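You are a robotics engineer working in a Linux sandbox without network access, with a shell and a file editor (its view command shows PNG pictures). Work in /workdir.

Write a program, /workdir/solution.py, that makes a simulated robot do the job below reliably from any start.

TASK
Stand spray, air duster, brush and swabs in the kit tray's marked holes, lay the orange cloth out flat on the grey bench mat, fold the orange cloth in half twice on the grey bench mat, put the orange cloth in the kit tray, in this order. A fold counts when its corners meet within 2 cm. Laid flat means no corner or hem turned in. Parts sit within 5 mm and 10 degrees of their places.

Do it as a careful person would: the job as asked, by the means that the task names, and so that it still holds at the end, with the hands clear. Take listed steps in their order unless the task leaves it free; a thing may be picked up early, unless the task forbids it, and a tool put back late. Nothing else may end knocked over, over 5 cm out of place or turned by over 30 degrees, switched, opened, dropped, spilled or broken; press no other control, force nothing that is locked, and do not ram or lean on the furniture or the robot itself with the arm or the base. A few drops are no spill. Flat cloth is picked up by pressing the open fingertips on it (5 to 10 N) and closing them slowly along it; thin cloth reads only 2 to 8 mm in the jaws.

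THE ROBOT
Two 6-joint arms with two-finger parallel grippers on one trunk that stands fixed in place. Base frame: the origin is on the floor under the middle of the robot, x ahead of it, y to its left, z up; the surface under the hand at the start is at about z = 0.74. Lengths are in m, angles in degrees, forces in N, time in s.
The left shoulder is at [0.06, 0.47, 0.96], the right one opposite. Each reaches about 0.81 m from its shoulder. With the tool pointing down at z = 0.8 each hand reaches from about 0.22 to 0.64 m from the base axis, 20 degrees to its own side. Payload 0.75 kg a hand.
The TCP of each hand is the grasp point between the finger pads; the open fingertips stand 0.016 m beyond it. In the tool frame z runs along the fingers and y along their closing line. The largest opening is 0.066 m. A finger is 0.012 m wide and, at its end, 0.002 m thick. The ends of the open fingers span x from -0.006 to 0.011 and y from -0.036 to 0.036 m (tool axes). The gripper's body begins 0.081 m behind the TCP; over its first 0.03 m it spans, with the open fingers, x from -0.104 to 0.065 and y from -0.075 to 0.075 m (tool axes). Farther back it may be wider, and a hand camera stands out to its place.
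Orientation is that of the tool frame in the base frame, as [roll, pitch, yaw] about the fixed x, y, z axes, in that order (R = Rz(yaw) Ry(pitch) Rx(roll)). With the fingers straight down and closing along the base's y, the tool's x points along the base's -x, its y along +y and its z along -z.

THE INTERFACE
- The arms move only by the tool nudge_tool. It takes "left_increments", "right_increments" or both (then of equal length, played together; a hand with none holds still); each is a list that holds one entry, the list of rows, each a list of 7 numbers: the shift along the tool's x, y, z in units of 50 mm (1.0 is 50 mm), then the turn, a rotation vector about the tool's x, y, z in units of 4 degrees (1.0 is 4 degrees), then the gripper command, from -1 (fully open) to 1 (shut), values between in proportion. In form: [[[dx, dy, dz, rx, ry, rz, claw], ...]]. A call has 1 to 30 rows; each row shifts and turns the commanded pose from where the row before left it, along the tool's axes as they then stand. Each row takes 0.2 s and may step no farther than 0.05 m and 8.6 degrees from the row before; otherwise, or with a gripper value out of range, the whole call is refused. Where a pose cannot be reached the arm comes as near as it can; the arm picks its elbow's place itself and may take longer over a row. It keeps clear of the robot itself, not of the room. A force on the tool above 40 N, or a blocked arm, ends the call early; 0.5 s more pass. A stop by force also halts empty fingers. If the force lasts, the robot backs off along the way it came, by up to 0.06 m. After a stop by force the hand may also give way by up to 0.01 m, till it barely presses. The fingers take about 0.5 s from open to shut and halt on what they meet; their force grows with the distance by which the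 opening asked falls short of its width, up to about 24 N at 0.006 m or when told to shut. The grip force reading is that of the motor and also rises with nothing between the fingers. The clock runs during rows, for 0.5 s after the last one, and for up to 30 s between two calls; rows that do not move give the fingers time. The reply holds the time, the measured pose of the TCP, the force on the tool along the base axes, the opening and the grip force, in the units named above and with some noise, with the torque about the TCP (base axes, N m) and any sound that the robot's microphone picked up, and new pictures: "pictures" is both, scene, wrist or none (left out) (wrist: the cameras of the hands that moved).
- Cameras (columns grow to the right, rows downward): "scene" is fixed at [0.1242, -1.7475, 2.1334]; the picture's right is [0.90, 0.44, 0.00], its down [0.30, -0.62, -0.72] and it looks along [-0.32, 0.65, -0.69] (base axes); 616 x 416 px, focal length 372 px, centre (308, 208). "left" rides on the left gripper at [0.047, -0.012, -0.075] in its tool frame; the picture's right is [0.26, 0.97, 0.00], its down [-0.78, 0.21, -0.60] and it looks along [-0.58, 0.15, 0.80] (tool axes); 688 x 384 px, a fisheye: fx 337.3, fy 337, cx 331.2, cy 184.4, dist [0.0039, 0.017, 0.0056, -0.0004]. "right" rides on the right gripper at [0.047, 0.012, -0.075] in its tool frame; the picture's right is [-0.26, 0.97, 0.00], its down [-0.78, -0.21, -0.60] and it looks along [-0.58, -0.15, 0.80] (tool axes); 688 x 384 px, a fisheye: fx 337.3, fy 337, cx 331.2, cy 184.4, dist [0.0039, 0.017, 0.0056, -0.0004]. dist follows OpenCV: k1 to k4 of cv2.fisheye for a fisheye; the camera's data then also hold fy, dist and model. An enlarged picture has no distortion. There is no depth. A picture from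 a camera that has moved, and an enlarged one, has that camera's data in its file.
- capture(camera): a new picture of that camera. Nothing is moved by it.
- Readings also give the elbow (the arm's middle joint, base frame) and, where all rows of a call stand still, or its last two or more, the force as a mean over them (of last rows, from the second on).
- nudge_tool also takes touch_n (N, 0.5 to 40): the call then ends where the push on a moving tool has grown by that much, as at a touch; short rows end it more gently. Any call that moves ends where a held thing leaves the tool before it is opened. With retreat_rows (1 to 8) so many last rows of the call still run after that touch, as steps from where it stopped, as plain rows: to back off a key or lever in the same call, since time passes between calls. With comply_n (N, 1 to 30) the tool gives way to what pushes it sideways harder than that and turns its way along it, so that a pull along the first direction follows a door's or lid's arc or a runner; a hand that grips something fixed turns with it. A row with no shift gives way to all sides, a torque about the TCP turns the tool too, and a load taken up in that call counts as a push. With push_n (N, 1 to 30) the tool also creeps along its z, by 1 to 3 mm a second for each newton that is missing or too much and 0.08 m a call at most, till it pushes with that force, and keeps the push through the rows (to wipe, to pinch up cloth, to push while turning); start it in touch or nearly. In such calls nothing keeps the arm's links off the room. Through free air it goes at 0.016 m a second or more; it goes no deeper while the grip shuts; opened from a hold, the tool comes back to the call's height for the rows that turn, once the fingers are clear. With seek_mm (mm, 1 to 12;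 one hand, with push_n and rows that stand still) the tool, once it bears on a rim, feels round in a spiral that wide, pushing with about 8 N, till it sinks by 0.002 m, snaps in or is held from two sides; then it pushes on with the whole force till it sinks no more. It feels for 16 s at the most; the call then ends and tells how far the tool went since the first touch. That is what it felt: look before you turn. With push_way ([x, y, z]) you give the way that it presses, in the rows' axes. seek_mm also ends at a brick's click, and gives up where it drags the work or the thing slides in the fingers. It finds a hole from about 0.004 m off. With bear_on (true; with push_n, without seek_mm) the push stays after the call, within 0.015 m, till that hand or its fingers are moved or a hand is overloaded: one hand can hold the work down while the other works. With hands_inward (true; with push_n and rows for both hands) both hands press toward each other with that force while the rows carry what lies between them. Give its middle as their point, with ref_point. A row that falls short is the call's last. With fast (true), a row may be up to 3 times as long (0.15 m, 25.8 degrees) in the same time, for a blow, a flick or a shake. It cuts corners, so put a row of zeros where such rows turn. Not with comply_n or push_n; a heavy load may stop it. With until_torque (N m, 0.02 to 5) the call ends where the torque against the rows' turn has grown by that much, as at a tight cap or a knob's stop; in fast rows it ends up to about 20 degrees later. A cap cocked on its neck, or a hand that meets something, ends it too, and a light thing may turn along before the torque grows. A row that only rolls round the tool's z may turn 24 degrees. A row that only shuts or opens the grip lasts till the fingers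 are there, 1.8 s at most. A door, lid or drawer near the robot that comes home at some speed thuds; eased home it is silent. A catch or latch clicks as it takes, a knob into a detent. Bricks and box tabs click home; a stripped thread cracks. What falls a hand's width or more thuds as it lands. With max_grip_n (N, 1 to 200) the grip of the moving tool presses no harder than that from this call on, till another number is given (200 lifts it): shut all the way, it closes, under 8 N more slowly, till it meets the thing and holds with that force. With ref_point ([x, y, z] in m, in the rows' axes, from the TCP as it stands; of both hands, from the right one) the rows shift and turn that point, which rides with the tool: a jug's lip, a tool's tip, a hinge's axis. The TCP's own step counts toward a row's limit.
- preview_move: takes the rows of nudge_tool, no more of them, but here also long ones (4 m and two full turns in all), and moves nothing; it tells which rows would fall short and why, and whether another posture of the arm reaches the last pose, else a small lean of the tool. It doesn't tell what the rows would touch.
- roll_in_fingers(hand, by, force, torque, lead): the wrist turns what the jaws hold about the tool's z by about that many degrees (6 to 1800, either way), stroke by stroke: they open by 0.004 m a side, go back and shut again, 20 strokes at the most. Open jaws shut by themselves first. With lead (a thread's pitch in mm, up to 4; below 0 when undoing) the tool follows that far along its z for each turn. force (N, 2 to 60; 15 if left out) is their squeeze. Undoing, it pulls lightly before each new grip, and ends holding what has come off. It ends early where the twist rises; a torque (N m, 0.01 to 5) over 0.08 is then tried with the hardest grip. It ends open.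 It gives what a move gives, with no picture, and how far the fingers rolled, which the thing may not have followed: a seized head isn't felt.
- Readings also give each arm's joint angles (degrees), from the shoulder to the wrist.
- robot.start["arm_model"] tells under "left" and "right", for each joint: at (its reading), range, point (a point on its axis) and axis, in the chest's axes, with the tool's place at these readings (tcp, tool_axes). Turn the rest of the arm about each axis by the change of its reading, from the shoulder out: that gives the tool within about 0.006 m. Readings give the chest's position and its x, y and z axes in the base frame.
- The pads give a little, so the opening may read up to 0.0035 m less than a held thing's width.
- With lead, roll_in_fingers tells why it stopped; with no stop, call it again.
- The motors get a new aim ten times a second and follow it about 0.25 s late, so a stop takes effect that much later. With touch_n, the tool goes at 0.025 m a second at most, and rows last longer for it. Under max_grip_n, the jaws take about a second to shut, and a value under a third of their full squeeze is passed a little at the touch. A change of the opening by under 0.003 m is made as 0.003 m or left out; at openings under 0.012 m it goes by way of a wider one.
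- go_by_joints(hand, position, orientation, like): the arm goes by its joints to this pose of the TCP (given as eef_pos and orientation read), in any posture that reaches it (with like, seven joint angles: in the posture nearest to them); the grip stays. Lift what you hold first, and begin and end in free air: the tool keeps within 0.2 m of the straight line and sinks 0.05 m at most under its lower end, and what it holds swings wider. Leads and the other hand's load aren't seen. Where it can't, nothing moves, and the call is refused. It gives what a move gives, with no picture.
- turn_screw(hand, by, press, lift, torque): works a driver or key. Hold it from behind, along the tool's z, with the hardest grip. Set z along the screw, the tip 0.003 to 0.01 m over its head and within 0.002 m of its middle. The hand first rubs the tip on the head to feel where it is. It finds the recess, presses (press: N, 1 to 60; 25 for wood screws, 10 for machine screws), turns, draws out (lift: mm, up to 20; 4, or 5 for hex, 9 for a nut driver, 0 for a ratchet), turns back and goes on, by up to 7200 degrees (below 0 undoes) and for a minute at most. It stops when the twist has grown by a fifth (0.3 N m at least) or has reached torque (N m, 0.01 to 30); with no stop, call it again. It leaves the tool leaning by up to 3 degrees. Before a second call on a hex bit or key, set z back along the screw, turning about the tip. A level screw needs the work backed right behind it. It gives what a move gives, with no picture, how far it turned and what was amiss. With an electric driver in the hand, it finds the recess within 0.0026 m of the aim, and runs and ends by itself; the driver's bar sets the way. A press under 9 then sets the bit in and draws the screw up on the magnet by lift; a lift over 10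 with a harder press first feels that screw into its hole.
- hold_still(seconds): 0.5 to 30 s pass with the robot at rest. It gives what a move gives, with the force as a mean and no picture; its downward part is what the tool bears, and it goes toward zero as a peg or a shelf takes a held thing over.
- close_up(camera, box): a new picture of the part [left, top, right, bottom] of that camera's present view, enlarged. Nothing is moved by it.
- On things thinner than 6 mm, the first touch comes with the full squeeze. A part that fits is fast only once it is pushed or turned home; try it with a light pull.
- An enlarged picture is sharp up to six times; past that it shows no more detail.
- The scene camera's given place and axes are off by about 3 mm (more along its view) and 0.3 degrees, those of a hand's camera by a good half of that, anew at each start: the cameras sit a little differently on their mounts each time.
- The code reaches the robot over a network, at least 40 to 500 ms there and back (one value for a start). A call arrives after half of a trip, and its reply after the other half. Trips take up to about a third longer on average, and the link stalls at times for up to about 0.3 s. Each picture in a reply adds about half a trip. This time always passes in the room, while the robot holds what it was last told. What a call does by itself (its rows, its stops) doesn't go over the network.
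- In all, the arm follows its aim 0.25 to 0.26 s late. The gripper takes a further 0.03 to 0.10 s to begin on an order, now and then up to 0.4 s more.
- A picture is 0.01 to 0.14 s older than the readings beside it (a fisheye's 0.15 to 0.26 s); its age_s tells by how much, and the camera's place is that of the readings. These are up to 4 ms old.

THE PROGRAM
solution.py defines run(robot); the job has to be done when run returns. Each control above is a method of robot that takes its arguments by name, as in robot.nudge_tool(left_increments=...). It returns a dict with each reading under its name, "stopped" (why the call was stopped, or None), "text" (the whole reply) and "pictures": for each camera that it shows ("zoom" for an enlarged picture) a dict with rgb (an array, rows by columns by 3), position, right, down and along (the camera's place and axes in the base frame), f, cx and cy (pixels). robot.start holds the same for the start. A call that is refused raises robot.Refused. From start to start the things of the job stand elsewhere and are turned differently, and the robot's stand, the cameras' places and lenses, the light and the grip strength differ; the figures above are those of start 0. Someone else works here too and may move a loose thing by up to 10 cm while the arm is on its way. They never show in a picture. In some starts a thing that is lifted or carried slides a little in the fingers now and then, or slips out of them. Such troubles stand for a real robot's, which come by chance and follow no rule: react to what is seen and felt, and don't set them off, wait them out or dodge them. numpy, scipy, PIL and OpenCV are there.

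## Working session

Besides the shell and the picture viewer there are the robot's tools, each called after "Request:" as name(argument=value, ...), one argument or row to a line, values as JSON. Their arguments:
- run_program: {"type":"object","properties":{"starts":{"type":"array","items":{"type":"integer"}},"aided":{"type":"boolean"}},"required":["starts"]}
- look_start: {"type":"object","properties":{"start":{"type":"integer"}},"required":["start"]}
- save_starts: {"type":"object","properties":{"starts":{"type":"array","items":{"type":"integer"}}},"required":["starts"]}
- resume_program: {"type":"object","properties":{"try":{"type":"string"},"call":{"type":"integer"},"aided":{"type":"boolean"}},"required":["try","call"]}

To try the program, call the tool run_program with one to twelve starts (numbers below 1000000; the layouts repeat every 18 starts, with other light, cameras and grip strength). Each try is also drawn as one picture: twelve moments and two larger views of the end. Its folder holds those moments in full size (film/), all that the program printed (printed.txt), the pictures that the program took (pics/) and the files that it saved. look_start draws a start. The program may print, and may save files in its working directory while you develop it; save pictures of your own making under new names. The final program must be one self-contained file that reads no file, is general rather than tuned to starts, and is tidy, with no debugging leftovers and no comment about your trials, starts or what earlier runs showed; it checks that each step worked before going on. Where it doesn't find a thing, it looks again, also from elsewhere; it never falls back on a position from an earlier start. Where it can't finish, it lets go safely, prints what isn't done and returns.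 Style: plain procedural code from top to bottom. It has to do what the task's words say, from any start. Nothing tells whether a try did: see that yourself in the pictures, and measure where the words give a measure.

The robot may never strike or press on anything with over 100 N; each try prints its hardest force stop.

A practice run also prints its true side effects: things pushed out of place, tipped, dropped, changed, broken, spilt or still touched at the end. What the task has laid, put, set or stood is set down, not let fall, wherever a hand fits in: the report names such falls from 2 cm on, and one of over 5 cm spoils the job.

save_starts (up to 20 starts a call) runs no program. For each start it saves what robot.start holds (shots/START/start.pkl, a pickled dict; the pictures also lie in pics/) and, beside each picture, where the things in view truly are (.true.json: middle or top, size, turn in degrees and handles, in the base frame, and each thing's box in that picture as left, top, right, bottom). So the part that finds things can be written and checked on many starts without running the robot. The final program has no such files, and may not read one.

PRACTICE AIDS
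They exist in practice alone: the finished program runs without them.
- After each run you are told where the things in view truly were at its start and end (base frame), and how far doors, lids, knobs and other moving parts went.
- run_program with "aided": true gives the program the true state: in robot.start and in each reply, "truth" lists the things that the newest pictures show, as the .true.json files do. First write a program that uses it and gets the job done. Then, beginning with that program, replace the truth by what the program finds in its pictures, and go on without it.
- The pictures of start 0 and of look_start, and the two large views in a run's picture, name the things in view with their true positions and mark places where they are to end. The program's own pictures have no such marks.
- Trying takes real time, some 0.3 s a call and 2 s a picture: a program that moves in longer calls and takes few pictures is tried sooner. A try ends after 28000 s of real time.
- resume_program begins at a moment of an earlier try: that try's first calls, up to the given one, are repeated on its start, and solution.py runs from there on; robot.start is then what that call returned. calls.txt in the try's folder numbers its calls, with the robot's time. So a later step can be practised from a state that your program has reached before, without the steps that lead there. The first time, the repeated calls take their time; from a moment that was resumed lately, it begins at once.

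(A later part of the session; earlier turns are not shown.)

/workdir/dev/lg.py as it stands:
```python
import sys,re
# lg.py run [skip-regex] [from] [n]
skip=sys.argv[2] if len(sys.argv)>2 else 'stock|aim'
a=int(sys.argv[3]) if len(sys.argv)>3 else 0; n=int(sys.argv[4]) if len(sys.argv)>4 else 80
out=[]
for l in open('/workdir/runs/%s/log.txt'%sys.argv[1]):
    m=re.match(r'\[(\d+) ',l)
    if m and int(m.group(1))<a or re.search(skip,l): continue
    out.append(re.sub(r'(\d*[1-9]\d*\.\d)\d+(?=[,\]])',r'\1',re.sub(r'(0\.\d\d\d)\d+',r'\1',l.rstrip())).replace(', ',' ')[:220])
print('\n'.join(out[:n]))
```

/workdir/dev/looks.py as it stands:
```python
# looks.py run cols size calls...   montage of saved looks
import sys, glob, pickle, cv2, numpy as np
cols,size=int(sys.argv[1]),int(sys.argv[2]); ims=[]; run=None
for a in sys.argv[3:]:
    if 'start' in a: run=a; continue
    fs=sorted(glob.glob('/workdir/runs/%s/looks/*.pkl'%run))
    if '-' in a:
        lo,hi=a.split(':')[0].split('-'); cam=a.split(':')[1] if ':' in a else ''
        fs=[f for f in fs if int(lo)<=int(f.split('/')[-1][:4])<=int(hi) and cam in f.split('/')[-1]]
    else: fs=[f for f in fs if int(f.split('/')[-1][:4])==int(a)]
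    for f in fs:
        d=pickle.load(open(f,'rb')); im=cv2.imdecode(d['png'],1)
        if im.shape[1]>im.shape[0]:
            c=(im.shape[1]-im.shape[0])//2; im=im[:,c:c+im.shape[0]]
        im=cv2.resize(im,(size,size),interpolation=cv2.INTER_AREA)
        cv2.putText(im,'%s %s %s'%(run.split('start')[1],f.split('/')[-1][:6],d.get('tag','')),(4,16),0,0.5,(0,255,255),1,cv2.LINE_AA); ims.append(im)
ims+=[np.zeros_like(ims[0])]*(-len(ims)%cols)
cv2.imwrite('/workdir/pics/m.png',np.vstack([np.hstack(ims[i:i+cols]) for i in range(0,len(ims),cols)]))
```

Request:
resume_program(
  try="018_start13",
  call=67,
  aided=true,
)

```text
start 13: the program ran to its end; ended at 152 s after 36 calls; force stops 0; side effects: none; picture: runs/021_start13/film.png
truly, at the start (base frame, m): screen spray bottle middle [0.257, 0.283, 0.795], turned 1.0 degrees; air duster can middle [0.619, 0.26, 0.802], turned 100.0 degrees; keyboard brush middle [0.357, 0.263, 0.788], turned -66.0 degrees; swab tube middle [0.227, 0.191, 0.783], turned 38.0 degrees; orange cloth middle [0.428, -0.023, 0.76], its own corners [[0.327, 0.003, 0.77], [0.427, -0.042, 0.743], [0.493, -0.153, 0.778], [0.482, 0.118, 0.743]], 35% lying open; grey bench mat top [0.484, -0.048, 0.74], turned -90.0 degrees; kit tray top [0.315, -0.29, 0.744], turned -90.0 degrees; kit tray middle [0.355, -0.29, 0.757], turned -90.0 degrees; key cap middle [0.395, -0.527, 0.757], turned -90.0 degrees; key cap middle [0.355, -0.527, 0.757], turned -90.0 degrees; key cap middle [0.435, -0.527, 0.757], turned -90.0 degrees; key cap middle [0.315, -0.527, 0.757], turned -90.0 degrees; key cap middle [0.275, -0.527, 0.757], turned 0.0 degrees
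truly, at the end (base frame, m): screen spray bottle middle [0.257, 0.283, 0.795], turned 1.0 degrees; air duster can middle [0.619, 0.26, 0.802], turned 100.0 degrees; keyboard brush middle [0.357, 0.263, 0.788], turned -66.0 degrees; swab tube middle [0.227, 0.191, 0.783], turned 38.0 degrees; orange cloth middle [0.366, -0.008, 0.761], its own corners [[0.406, 0.143, 0.744], [0.399, -0.139, 0.743], [0.429, -0.024, 0.749], [0.461, 0.025, 0.755]], 34% lying open; grey bench mat top [0.484, -0.048, 0.74], turned -90.0 degrees; kit tray top [0.315, -0.29, 0.744], turned -90.0 degrees; kit tray middle [0.355, -0.29, 0.757], turned -90.0 degrees
```

```bash
cd /workdir && ls && ls dev dev/src && wc -l dev/src/* dev/ex.py dev/e8.py dev/e10.py && cat dev/e10.py
```

```text
dev
pics
runs
shots
solution.py
start0
dev:
an1.py
an10.py
an11.py
an12.py
an13.py
an14.py
an15.py
an16.py
an17.py
an18.py
an19.py
an2.py
an20.py
an3.py
an4.py
an5.py
an6.py
an7.py
an8.py
an9.py
ba.pkl
ba2.pkl
base0.py
build.py
cache
devtools.py
e1.py
e10.py
e2.py
e3.py
e4.py
e5.py
e6.py
e7.py
e8.py
e9.py
edges.py
ex.py
fit6.pkl
geo.py
lg.py
lib.py
looks.py
m.png
m2.png
mont.py
off.py
scenes0.png
scenes1.png
src
t_cal.py
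wr0.png
x0.pkl
x15.pkl
x6.pkl

dev/src:
p10_base.py
p20_move.py
p30_look.py
p35_survey.py
p40_things.py
p45_room.py
p50_items.py
  185 dev/src/p10_base.py
  118 dev/src/p20_move.py
  350 dev/src/p30_look.py
   34 dev/src/p35_survey.py
  166 dev/src/p40_things.py
  137 dev/src/p45_room.py
  351 dev/src/p50_items.py
   89 dev/ex.py
   42 dev/e8.py
   22 dev/e10.py
 1494 total
def steps():
    k = int(os.path.basename(os.getcwd())[:3]) - 19
    world.robot.capture(camera='scene')
    c = corners(); m = c.mean(0); hand = 'right'
    inset, push, W = ((0.022, 9, 0.066), (0.05, 9, 0.066), (0.09, 20, 0.066))[k]
    p = np.array([0.302 + inset, m[1], TABLE])
    move({'left': [(np.array([0.50, 0.17, 0.93]), tool(-100, 30))]})
    pinch({hand: (p, tool(0, 0))}, W, push=push, z=TABLE + 0.012, films=True)
    holding(hand)
    move({hand: [tip_pose(p + 0.08 * UP, tool(0))]}, 0.015, rest=1); look('left'); film(p + 0.05 * UP, 0.15, 'up')
    move({hand: [tip_pose(p + 0.17 * UP, tool(0))]}, 0.015, rest=3); look('left'); film(p + 0.1 * UP, 0.15, 'hang'); holding(hand)
    move({hand: [tip_pose(p + [0, 0.08, 0.17], tool(0)), tip_pose(p + [0, 0.05, 0.145], tool(0)), tip_pose(p + [0, -0.06, 0.05], tool(0)), tip_pose(p + [0, -0.11, 0.02], tool(0))]}, 0.02)
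    film(p, 0.15, 'laid')
    unpinch([hand], 0.05, push=0)
    overview('fold2', (0.38, -0.03))

def run(robot):
    resumed(robot)
    try:
        steps()
    except Failed as e:
        print('FAILED', e)
```

```bash
cd /workdir && cat dev/ex.py && cat dev/e8.py
```

```text
def corners():
    return mine(DEV.truth['orange cloth']['own_corners'])

def state(hand, tag=''):
    p, R = pose(hand)
    log(tag, hand, 'p', p * 1000, 'F', force(hand), 'w', opening(hand))

def tip_pose(point, axes):
    return np.asarray(point, float) - axes @ [0.0035, 0, TIP], axes

def tip(hand):
    p, R = pose(hand)
    return p + R @ [0.0035, 0, TIP]

def bear_down(hands, newtons):
    for _ in range(12):
        rows = {}
        for hand in hands:
            short = newtons - force(hand)[2]
            if short > 0.2 * newtons:
                position, axes = world.command[hand]
                way = UP + 0.5 * unit(at_height(position - SHOULDER[hand], 0)) * (short < newtons - 2.5)
                rows[hand] = [(position - way * min(0.004, short * 0.0006), axes, world.jaws[hand])]
        if not rows:
            return
        send(rows)

def hover(goals, z, over=0.07):
    G = {h: tip_pose(at_height(p, z), R) for h, (p, R) in goals.items()}
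    if move({h: [(g[0] + over * UP, g[1])] for h, g in G.items()}, 0.04): raise Failed('hover')
    if move({h: [(g[0] + 0.008 * UP, g[1])] for h, g in G.items()}, 0.02): raise Failed('hover')
    move({h: [(g[0] + (g[0] - pose(h)[0]) * [1, 1, 0], g[1])] for h, g in G.items()}, 0.02)

def shut(hands, push, step=0.005):
    for k in range(4):
        bear_down(hands, push)
        w = max(opening(h) for h in hands)
        widths = [*np.arange(w - step, 0.011, -step), 0.0]
        if not send({h: [(*world.command[h], x) for x in widths] for h in hands}): break

def pinch(goals, width=0.05, push=9, lift=0.03, z=TABLE, over=0.07, films=False, step=0.005):
    hands = list(goals)
    for h in hands: world.jaws[h] = width
    hover(goals, z + 0.006, over)
    bear_down(hands, push)
    before = {h: ((tip(h) - at_height(goals[h][0], TABLE)) * 1000).round(1).tolist() + force(h).tolist() for h in hands}
    shut(hands, push, step)
    closed = {h: ((tip(h) - at_height(goals[h][0], TABLE)) * 1000).round(1).tolist() + [force(h)[2], opening(h)] for h in hands}
    if films:
        film(np.mean([g[0] for g in goals.values()], 0), 0.14, 'closed')
    for h in hands:
        DEV.tag = 'closed'; look(h, NEAR); DEV.tag = ''
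    move({h: [(pose(h)[0] + lift * UP, goals[h][1])] for h in hands}, 0.012)
    for h in hands: log('pinch', h, width, before[h], np.array(closed[h]), 'lifted', opening(h))
    return all(opening(h) > 0.0015 for h in hands)

def sure_pinch(goals, width=0.05, **kw):
    todo = dict(goals)
    for k in range(3):
        pinch(todo, width if k == 0 else OPEN, over=0.07 if k == 0 else 0.02, **kw)
        todo = {h: g for h, g in todo.items() if opening(h) < 0.0015}
        if not todo: return
    raise Failed('pinch')

def holding(*hands):
    log('holding', [opening(h) for h in hands])
    if min(opening(h) for h in hands) < 0.0015: raise Failed('lost')

def unpinch(hands, width=0.045, push=4):
    axes = {h: pose(h)[1] for h in hands}
    if push:
        bear_down(hands, push)
        for h in hands: state(h, 'down')
    for h in hands: world.jaws[h] = max(opening(h), 0.008)
    set_jaws({h: width for h in hands}, rows=int(width / 0.007))
    move({h: [(pose(h)[0] + 0.06 * UP, axes[h])] for h in hands}, 0.015)

def overview(tag, centre=(0.42, 0.03)):
    for h in HANDS: world.jaws[h] = OPEN
    move({h: [(at_height(pose(h)[0], max(pose(h)[0][2], 0.88)), pose(h)[1]),
              (np.array([centre[0] + 0.05, centre[1] + 0.12 * SIDE[h], 1.03]), tool(-20 * SIDE[h], 30, 0))] for h in HANDS}, 0.045, rest=1)
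    DEV.tag = tag; look('left'); look('right')
    film((*centre, 0.76), 0.2, tag)

def both(x, z, half, yaw, pitch=0, roll=0):
    return {h: [tip_pose([x, DEV.yc + SIDE[h] * half, z], tool(yaw * SIDE[h], pitch, roll * SIDE[h]))] for h in HANDS}

def path(*ways):
    return {h: [w[h][0] for w in ways] for h in HANDS}
def steps():
    k = DEV.start // 18
    world.robot.capture(camera='scene')
    c = corners()
    DEV.yc = yc = -0.005
    W = (0.045, 0.055, 0.066, 0.055)[k]
    inset = W / 2 + 0.006
    half = 0.15 - (inset + W / 2) * 0.707 + 0.002
    # round 1
    e = bearing(c[3] - c[2]) - 90
    sure_pinch({'left': (c[3] + heading(e - 125) * inset, tool(e + 45)), 'right': (c[2] + heading(e + 125) * inset, tool(e - 45))}, W)
    move(path(both(0.40, 0.93, half - 0.015, 45), both(0.27, 1.05, half, 45)), 0.03, rest=2); film((0.3, 0, 0.92), tag='hang'); holding(*HANDS)
    move(path(both(0.23, 1.04, half, 45), both(0.33, 0.97, half, 45), both(0.47, 0.82, half, 45, 0, -15), both(0.58, 0.755, half, 45, 0, -25)), 0.03)
    unpinch(HANDS, push=0)
    overview('round1')
    # round 2
    c = corners(); order = np.argsort(c[:, 0]); near = c[order[:2]]; near = near[np.argsort(-near[:, 1])]
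    e = unit(at_height(near[0] - near[1], 0)); yaw = bearing(e) - 90
    if norm(near[0] - near[1]) < 0.22: raise Failed('tail')
    sure_pinch({h: (p + heading(yaw - 45 * SIDE[h]) * inset, tool(yaw - 45 * SIDE[h], 10)) for h, p in zip(HANDS, near)}, W)
    move(path(both(0.36, 0.92, half, -45, 15), both(0.50, 1.05, half, -45, 30), both(0.60, 1.05, half, -45, 42)), 0.035, rest=3); film((0.55, 0, 0.92), tag='hang2'); holding(*HANDS)
    move(path(both(0.55, 1.01, half, -45, 35), both(0.40, 0.84, half, -45, 20), both(0.33, 0.775, half, -45, 10), both(0.285, 0.752, half, -45, 10)), 0.03)
    unpinch(HANDS, min(W + 0.012, OPEN), push=(5, 5, 5, 0)[k])
    overview('round2')
    # fold 1
    c = corners(); order = np.argsort(c[:, 1]); mids = {'right': c[order[:2]].mean(0), 'left': c[order[2:]].mean(0)}
    e = unit(at_height(mids['left'] - mids['right'], 0)); yaw = bearing(e) - 90
    span = norm(mids['left'] - mids['right']) / 2 - 0.018
    sure_pinch({h: (mids[h] - e * SIDE[h] * 0.018, tool(yaw - 90 * SIDE[h], 10)) for h in HANDS}, (0.05, 0.055, 0.066, 0.066)[k], films=True)
    move(path(both(0.42, 0.84, span, -90, 10), both(0.46, 0.90, span, -90, 15), both(0.50, 0.90, span, -90, 20)), 0.025, rest=3); film((0.48, 0, 0.85), 0.2, tag='hang3'); holding(*HANDS)
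    move(path(both(0.46, 0.87, span, -90, 15), both(0.36, 0.785, span, -90, 10), both(0.31, 0.757, span, -90, 10)), 0.025)
    film((0.42, 0.02, 0.76), 0.2, 'laid')
    unpinch(HANDS, 0.04, push=0)
    overview('fold1', (0.38, 0.0))

def run(robot):
    begin(Spy(robot))
    cached_calibration()
    try:
        steps()
    except Failed as e:
        print('FAILED', e)
```

```bash
cd /workdir && cat dev/src/p10_base.py dev/src/p20_move.py dev/devtools.py
```

```text
"""Stands four cleaning things in the kit tray, spreads the cloth, folds it twice and stows it.

The arms' readings are first calibrated against the mat's edges and the tray's holes; all
places below are in that corrected base frame.
"""
from itertools import combinations, product
from types import SimpleNamespace as Bag

import cv2
import numpy as np
from scipy.ndimage import gaussian_filter1d
from scipy.optimize import least_squares
from scipy.spatial.transform import Rotation

# ---------------------------------------------------------------- dimensions (m)

HANDS = ("left", "right")
SIDE = {"left": 1, "right": -1}
OTHER = {"left": "right", "right": "left"}
SHOULDER = {hand: np.array([0.06, 0.47 * SIDE[hand], 0.96]) for hand in HANDS}
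UPPER_ARM, FOREARM, HAND_LENGTH = 0.3059, 0.300, 0.1997
JOINT_RANGE = np.array([(-175, 175), (-182, -8.8), (-9, 166), (-175, 175), (-105, 126), (-175, 175)])
TIP = 0.016
OPEN = 0.066
UP = np.array([0.0, 0.0, 1.0])
DOWN = np.diag([-1.0, 1.0, -1.0])

TABLE = 0.74
MAT_HALF = (0.3411, 0.3718)
TRAY_HALF = (0.155, 0.111)
RACK_TOP = TABLE + 0.0344
RACK_X = (0.072, 0.1517)
RACK_HALF_WIDTH = 0.1075
TRAY_FLOOR = TABLE + 0.004
HOLE_X = 0.1163
HOLES = {"spray": (0.0787, 0.0161), "air duster": (0.0228, 0.0196),
         "brush": (-0.0314, 0.0095), "swabs": (-0.0795, 0.0130)}
PLATFORM_FRONT, PLATFORM_TOP = 0.185, 0.848

# Each item is a cylinder with a coloured band and a cap; its colour goes up to "dyed", and it is
# gripped at "grip" over its foot.
ITEMS = {"spray": Bag(radius=0.0153, band=(0.0135, 0.0689), dyed=0.068, cap=0.009, height=0.110, grip=0.060),
         "air duster": Bag(radius=0.0188, band=(0.0055, 0.0912), dyed=0.091, cap=0.012, height=0.124, grip=0.074),
         "brush": Bag(radius=0.0088, band=(0.0005, 0.0649), dyed=0.064, cap=0.009, height=0.097, grip=0.059),
         "swabs": Bag(radius=0.0122, band=(0.007, 0.0649), dyed=0.086, cap=0.013, height=0.086, grip=0.074)}

# Colours: direction in the plane of blueness and greenness, how narrow it is, and the least strength.
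COLOURS = {"spray": (-1, 2.5, 0.15), "air duster": (200, 4.0, 0.15), "brush": (88, 2.0, 0.33),
           "swabs": (287, 2.0, 0.11), "cloth": (177, 2.2, 0.22)}
# Close to, an item also mirrors the cloth, so its colour is taken less narrowly.
HELD_COLOURS = {"spray": (-1, 1.2, 0.15), "air duster": (200, 4.0, 0.15), "brush": (98, 0.7, 0.33),
                "swabs": (275, 0.7, 0.14)}

# Spread of an arm's reading errors: six joint zeros, the shift and lean of its foot, and the
# shift and turn of its camera on the mount.
ERROR_SPREAD = np.r_[np.radians([0.8, 0.8, 0.8, 3, 3, 3]), [0.012] * 3, [0.006] * 2,
                     [0.0018] * 3, [0.003] * 3]
JOINT_PLAY = np.radians(0.07)

world = Bag()


class Failed(Exception):
    """A step of the job can't be done."""


# ---------------------------------------------------------------- geometry

def unit(vector):
    vector = np.asarray(vector, float)
    return vector / np.maximum(np.linalg.norm(vector, axis=-1, keepdims=True), 1e-12)


def norm(vector):
    return np.linalg.norm(vector, axis=-1)


def turn(rotation_vector):
    return cv2.Rodrigues(np.array(rotation_vector, float))[0]


def turn_between(first, second):
    """Rotation vector, in base axes, that takes one orientation to the other."""
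    return Rotation.from_matrix(second @ first.T).as_rotvec()


def heading(degrees):
    return np.array([np.cos(np.radians(degrees)), np.sin(np.radians(degrees)), 0.0])


def bearing(vector):
    return np.degrees(np.arctan2(vector[1], vector[0]))


def at_height(point, z):
    return np.array([point[0], point[1], z])


def tool(yaw=0.0, pitch=0.0, roll=0.0):
    """Fingers down, the camera looking toward yaw; pitch swings the tips that way, roll to its left."""
    return Rotation.from_euler("xyz", [roll, -pitch, yaw], degrees=True).as_matrix() @ DOWN


def tool_angles(hand, axes):
    """Yaw, pitch and roll of the tool, the yaw within the range of the hand's wrist."""
    roll, pitch, yaw = Rotation.from_matrix(axes @ DOWN).as_euler("xyz", degrees=True)
    middle = -45 * SIDE[hand]
    return np.array([(yaw - middle + 180) % 360 - 180 + middle, -pitch, roll])


def between(hand, first, second, shares):
    """Poses on the straight way from one pose to another."""
    start, end = tool_angles(hand, first[1]), tool_angles(hand, second[1])
    return [(first[0] + share * (second[0] - first[0]), tool(*(start + share * (end - start)))) for share in shares]


def to_base(frame, points):
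    """Points given in a frame (x, y, turn about the vertical), in base coordinates."""
    return np.asarray(points, float) @ turn(UP * frame[2]).T + [frame[0], frame[1], 0]


def to_frame(frame, points):
    return (np.asarray(points, float) - [frame[0], frame[1], 0]) @ turn(UP * frame[2])


# ---------------------------------------------------------------- the arms' kinematics

def posture(hand, position, axes):
    """Joint angles, joint axes and points on them that bring the tool to a pose, elbow up."""
    shoulder = SHOULDER[hand]
    wrist = position - HAND_LENGTH * axes[:, 2]
    span = wrist - shoulder
    reach = norm(span)
    out = unit(at_height(span, 0))
    across = np.array([-out[1], out[0], 0])
    bend = (UPPER_ARM ** 2 + reach ** 2 - FOREARM ** 2) / (2 * UPPER_ARM * reach)
    rise = np.arctan2(span[2], span @ out) + np.arccos(np.clip(bend, -1, 1))
    elbow = shoulder + UPPER_ARM * (np.cos(rise) * out + np.sin(rise) * UP)
    forearm = unit(wrist - elbow)
    hinge = unit(np.cross(forearm, axes[:, 2]))
    angles = np.degrees([
        np.arctan2(out[1], out[0]), -rise, rise - np.arctan2(forearm[2], forearm @ out),
        np.arctan2(np.cross(across, hinge) @ forearm, across @ hinge),
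        np.arccos(np.clip(forearm @ axes[:, 2], -1, 1)),
        np.arctan2(np.cross(hinge, axes[:, 1]) @ axes[:, 2], hinge @ axes[:, 1])])
    return Bag(angles=angles, reach=reach, elbow=elbow, wrist=wrist,
               axes=np.array([UP, across, across, forearm, hinge, axes[:, 2]]),
               points=np.array([shoulder, shoulder, elbow, wrist, wrist, wrist]))


def correction(hand, arm, play=0.0):
    """Rotation and shift that take what is read in a posture to where it truly is."""
    error = world.error[hand]
    rotation = turn([error[9], error[10], 0])
    shift = SHOULDER[hand] - rotation @ SHOULDER[hand] + error[6:9]
    for axis, point, angle in zip(arm.axes, arm.points, error[:6] + play):
        step = turn(axis * angle)
        shift = shift + rotation @ (point - step @ point)
        rotation = rotation @ step
    return rotation, shift


def true_pose(hand, position, axes):
    rotation, shift = correction(hand, posture(hand, position, axes))
    return rotation @ position + shift, rotation @ axes


def motor_pose(hand, position, axes):
    """The pose to ask for so that the tool truly gets to this one."""
    asked = position, axes
    for _ in range(3):
        rotation, shift = correction(hand, posture(hand, *asked))
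        asked = rotation.T @ (position - shift), rotation.T @ axes
    return asked


def ease(hand, position, axes):
    """How far a pose is from the arm's limits, in degrees of joint travel; below 0 it is out of reach."""
    arm = posture(hand, np.asarray(position, float), axes)
    if arm.reach > UPPER_ARM + FOREARM:
        return -20 - 1000 * (arm.reach - UPPER_ARM - FOREARM)
    room = np.minimum(arm.angles - JOINT_RANGE[:, 0], JOINT_RANGE[:, 1] - arm.angles)
    return min(room[1], (room[[0, 3, 4, 5]] - 6).min(), (arm.angles[2] - 20) / 2, arm.angles[4] - 15)


# ---------------------------------------------------------------- moving

def reading(hand):
    axes = Rotation.from_euler("xyz", world.reply[hand + "_orientation"], degrees=True).as_matrix()
    return np.array(world.reply[hand + "_eef_pos"], float), axes


def pose(hand):
    return true_pose(hand, *reading(hand))


def opening(hand):
    return world.reply[hand + "_width"]


def force(hand):
    return np.array(world.reply.get(hand + "_mean force", world.reply[hand + "_wrist_force"]), float)


def claw(width):
    return float(np.clip(1 - 2 * width / OPEN, -1, 1))


def send(rows, **options):
    """Plays rows of (position, axes, opening) in motor terms. Returns why it stopped, or None."""
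    for first in range(0, len(next(iter(rows.values()))), 30):
        increments = {}
        for hand, poses in rows.items():
            steps = []
            for position, axes, width in poses[first:first + 30]:
                last_position, last_axes = world.command[hand]
                shift = last_axes.T @ (position - last_position) / 0.05
                twist = Rotation.from_matrix(last_axes.T @ axes).as_rotvec(degrees=True) / 4
                steps.append([*map(float, shift), *map(float, twist), claw(width)])
                world.command[hand], world.jaws[hand] = (position, axes), width
            increments[hand + "_increments"] = [steps]
        world.reply = world.robot.nudge_tool(**increments, **options)
        stopped = world.reply["stopped"]
        if stopped or "out of reach" in world.reply["text"]:
            for hand in rows:
                world.command[hand] = reading(hand)
                if not stopped:
                    recommand(hand, *reading(hand))
            return stopped or "out of reach"
    return None


def recommand(hand, position, axes):
    """Makes the commanded pose known again by asking for a pose close by as a whole."""
    try:
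        world.reply = world.robot.go_by_joints(
            hand=hand, position=position.tolist(), like=list(world.reply[hand + "_joint angles"]),
            orientation=Rotation.from_matrix(axes).as_euler("xyz", degrees=True).tolist())
        world.command[hand] = reading(hand) if world.reply["stopped"] else (position, axes)
    except world.robot.Refused:
        world.command[hand] = reading(hand)


def move(paths, step=0.035, rest=0, **options):
    """Takes one hand or both through lists of true poses, leg by leg together, in straight lines."""
    rows = {hand: [] for hand in paths}
    last = dict(world.command)
    for leg in range(max(len(path) for path in paths.values())):
        goals = {hand: path[min(leg, len(path) - 1)] for hand, path in paths.items()}
        goals = {hand: motor_pose(hand, np.asarray(goal[0], float), goal[1]) for hand, goal in goals.items()}
        count = 1
        for hand, goal in goals.items():
            yaw, pitch, roll = abs(tool_angles(hand, goal[1]) - tool_angles(hand, last[hand][1]))
            count = max(count, int(np.ceil(norm(goal[0] - last[hand][0]) / step)),
                        int(np.ceil((np.hypot(yaw, pitch) + roll) / min(8.0, 3 + 150 * step))))
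        for hand, goal in goals.items():
            rows[hand] += [(*row, world.jaws[hand])
                           for row in between(hand, last[hand], goal, np.arange(1, count + 1) / count)]
        last.update(goals)
    return send({hand: poses + poses[-1:] * rest for hand, poses in rows.items()}, **options)


def settle(goals, within=0.001, tries=4):
    """Takes up the joints' friction until the hands are at their goals."""
    for _ in range(tries):
        rows = {}
        for hand, (position, axes) in goals.items():
            wanted, now = motor_pose(hand, np.asarray(position, float), axes), reading(hand)
            shift, twist = wanted[0] - now[0], turn_between(now[1], wanted[1])
            if norm(shift) > within or norm(twist) > 10 * within:
                shift *= min(1, 0.02 / norm(shift))
                twist *= min(1, 0.05 / max(norm(twist), 1e-9))
                position, axes = world.command[hand]
                rows[hand] = [(position + shift, turn(twist) @ axes, world.jaws[hand])]
        if not rows or send(rows):
            return


def press(hand, newtons, widths, **options):
    """Presses straight down while the jaws go through these openings. Call rise() afterwards."""
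    down = [float(part) for part in pose(hand)[1].T @ -UP]
    stopped = send({hand: [(*world.command[hand], width) for width in widths]}, push_n=newtons, push_way=down, **options)
    if not stopped:
        world.command[hand] = reading(hand)[0] - 0.002 * newtons * UP, world.command[hand][1]
    return stopped


def rise(hand, goal, step=0.015):
    """Moves off after pressing, which leaves the commanded pose unknown, and makes it known again."""
    stopped = move({hand: [goal]}, step)
    position, axes = motor_pose(hand, *goal)
    if not stopped and norm(position - reading(hand)[0]) < 0.04:
        recommand(hand, position, axes)
    return stopped


def set_jaws(widths, rows=1, rest=0, **options):
    """Opens or shuts the jaws of one hand or both over some rows."""
    return send({hand: [(*world.command[hand], value) for value in
                        [*np.linspace(world.jaws[hand], width, rows + 1)[1:], *[width] * rest]]
                 for hand, width in widths.items()}, **options)



# ================================================================ DEV TOOLS
import os, pickle, time
np.set_printoptions(suppress=True, linewidth=200, precision=4)
DEV = Bag(log=None, truth={}, calls=0, scene=None, looks=[], start=None)


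def log(*items):
    if DEV.log is None:
        DEV.log = open('log.txt', 'w')
    now = getattr(world, 'reply', {}).get('time_s', 0)
    print('[%d %.0f]' % (DEV.calls, now), *[np.round(x, 4).tolist() if isinstance(x, np.ndarray) else round(float(x), 4) if isinstance(x, (float, np.floating)) else x for x in items], file=DEV.log, flush=True)


class Spy:
    def __init__(self, robot):
        self.inner, self.start, self.Refused = robot, robot.start, robot.Refused
        self.note(robot.start)
        if 'truth' in robot.start and 'kit tray' not in DEV.truth:
            self.note(robot.capture(camera='scene'))
        DEV.start = int(os.getcwd().rsplit('start', 1)[1].split('_')[0]) if 'start' in os.getcwd() else -1
        DEV.scene = robot.start.get('pictures', {}).get('scene')
        if DEV.scene is None:
            DEV.scene = robot.capture(camera='scene')['pictures']['scene']

    def note(self, reply):
        for thing in reply.get('truth', []):
            DEV.truth['basin' if thing['name'] == 'kit tray' and 'top' in thing else thing['name']] = thing

    def __getattr__(self, name):
        def call(**kw):
            reply = getattr(self.inner, name)(**kw)
            DEV.calls += 1
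            self.note(reply)
            if reply.get('stopped'):
                log('STOP', reply['stopped'])
            if name in ('nudge_tool', 'go_by_joints'):
                extra = [l for l in reply['text'].split('\n') if not l.startswith(('left_', 'right_', 'time_s', 'chest', 'stopped', 'truth', 'stops so far')) and 'joints allow' not in l]
                if extra: log('TEXT', ' | '.join(extra)[:400])
            if name == 'close_up':
                picture = reply['pictures']['zoom']
                state = {k: getattr(world, k, None) for k in ('error', 'mat', 'tray', 'filled', 'cast', 'places', 'held')}
                os.makedirs('looks', exist_ok=True)
                with open('looks/%04d_%s.pkl' % (DEV.calls, kw['camera']), 'wb') as f:
                    pickle.dump(dict(camera=kw['camera'], picture={k: v for k, v in picture.items() if k != 'rgb'},
                                     png=cv2.imencode('.png', np.asarray(picture['rgb'])[..., ::-1], [cv2.IMWRITE_PNG_COMPRESSION, 1])[1],
                                     reply={k: v for k, v in world.reply.items() if k not in ('pictures', 'text', 'truth')},
                                     state=state, truth=dict(DEV.truth), tag=getattr(DEV, 'tag', '')), f)
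            return reply
        return call


def gauge():
    if not hasattr(DEV, 'gauge') or getattr(DEV, 'offline', False):
        DEV.gauge = (world.tray[0], world.tray[1], world.mat[2]), at_height(DEV.truth['kit tray']['centre'], 0) - [0, 0.0012, 0]
    return DEV.gauge


def mine(points):
    """True base-frame points in my calibrated frame."""
    return to_base(gauge()[0], np.asarray(points, float) - gauge()[1])


def theirs(points):
    return to_frame(gauge()[0], points) + gauge()[1]


def film(centre=(0.42, 0.0, 0.88), half=0.28, tag=''):
    s = DEV.scene
    d = np.array(centre) - s['position']; z = d @ s['along']
    u, v = s['cx'] + s['f'] * (d @ s['right']) / z, s['cy'] + s['f'] * (d @ s['down']) / z
    w = s['f'] * half / z
    DEV.tag = tag
    world.robot.close_up(camera='scene', box=[float(max(0, u - w * 1.48)), float(max(0, v - w)), float(min(616, u + w * 1.48)), float(min(416, v + w))])
    DEV.tag = ''
    t = DEV.truth.get('orange cloth')
    if t and world.tray is not None:
        log(tag, 'cloth', np.round(mine(t['own_corners']), 3), t['lies_open'], t['top_z'])


def cached_calibration():
    name = '/workdir/dev/cache/%d.pkl' % DEV.start
    if os.path.exists(name):
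        world.error, world.mat, world.tray, world.cast = pickle.load(open(name, 'rb'))
        return None
    views = calibrate()
    log('calibrated', world.debug, world.mat, world.tray)
    pickle.dump((world.error, world.mat, world.tray, world.cast), open('cal.pkl', 'wb'))
    return views


def resumed(robot):
    begin(Spy(robot))
    cached_calibration()
    for hand in HANDS:
        world.jaws[hand] = opening(hand) if opening(hand) > 0.012 else 0.0
        recommand(hand, *reading(hand))
```

```bash
cd /workdir && python3 dev/looks.py 6 300 019_start13 0-200 020_start13 0-200 021_start13 0-200; python3 dev/lg.py 019_start13 xxx 0 40 | cut -c1-200
```

```text
[13 123] STOP stopped in row 6 (right hand): the held thing left the tool; the commanded pose is now the measured one
[15 130] closed cloth [[0.451 0.152 0.744] [0.435 -0.161 0.743] [0.436 -0.161 0.749] [0.458 0.151 0.749]] 0.46 0.772
[17 131] pinch right 0.066 [-1.0 -1.6 2.5 0.1 -0.6 13.8] [-0.6 1.9 4.4 5.3 0.009] lifted 0.008
[17 131] holding [0.008]
[20 133] up cloth [[0.442 0.146 0.744] [0.42 -0.154 0.743] [0.421 -0.154 0.749] [0.447 0.144 0.748]] 0.42 0.835
[23 136] hang cloth [[0.392 0.094 0.743] [0.355 -0.089 0.743] [0.35 -0.09 0.746] [0.398 0.093 0.747]] 0.2 0.924
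[23 136] holding [0.008]
[24 136] TEXT right hand out of reach approached as far as the arm can: row 3 (row 3: the arm is stretched; short by 0.006 m and 0.0 degrees)
[26 138] laid cloth [[0.388 0.086 0.743] [0.358 0.001 0.743] [0.364 -0.005 0.744] [0.394 0.086 0.747]] 0.13 0.933
[28 142] TEXT right hand out of reach approached as far as the arm can: row 1 (row 1: the arm is stretched; short by 0.005 m and 0.0 degrees)
[33 147] fold2 cloth [[0.388 0.086 0.743] [0.358 0.001 0.743] [0.368 -0.008 0.744] [0.395 0.085 0.748]] 0.19 0.815
```

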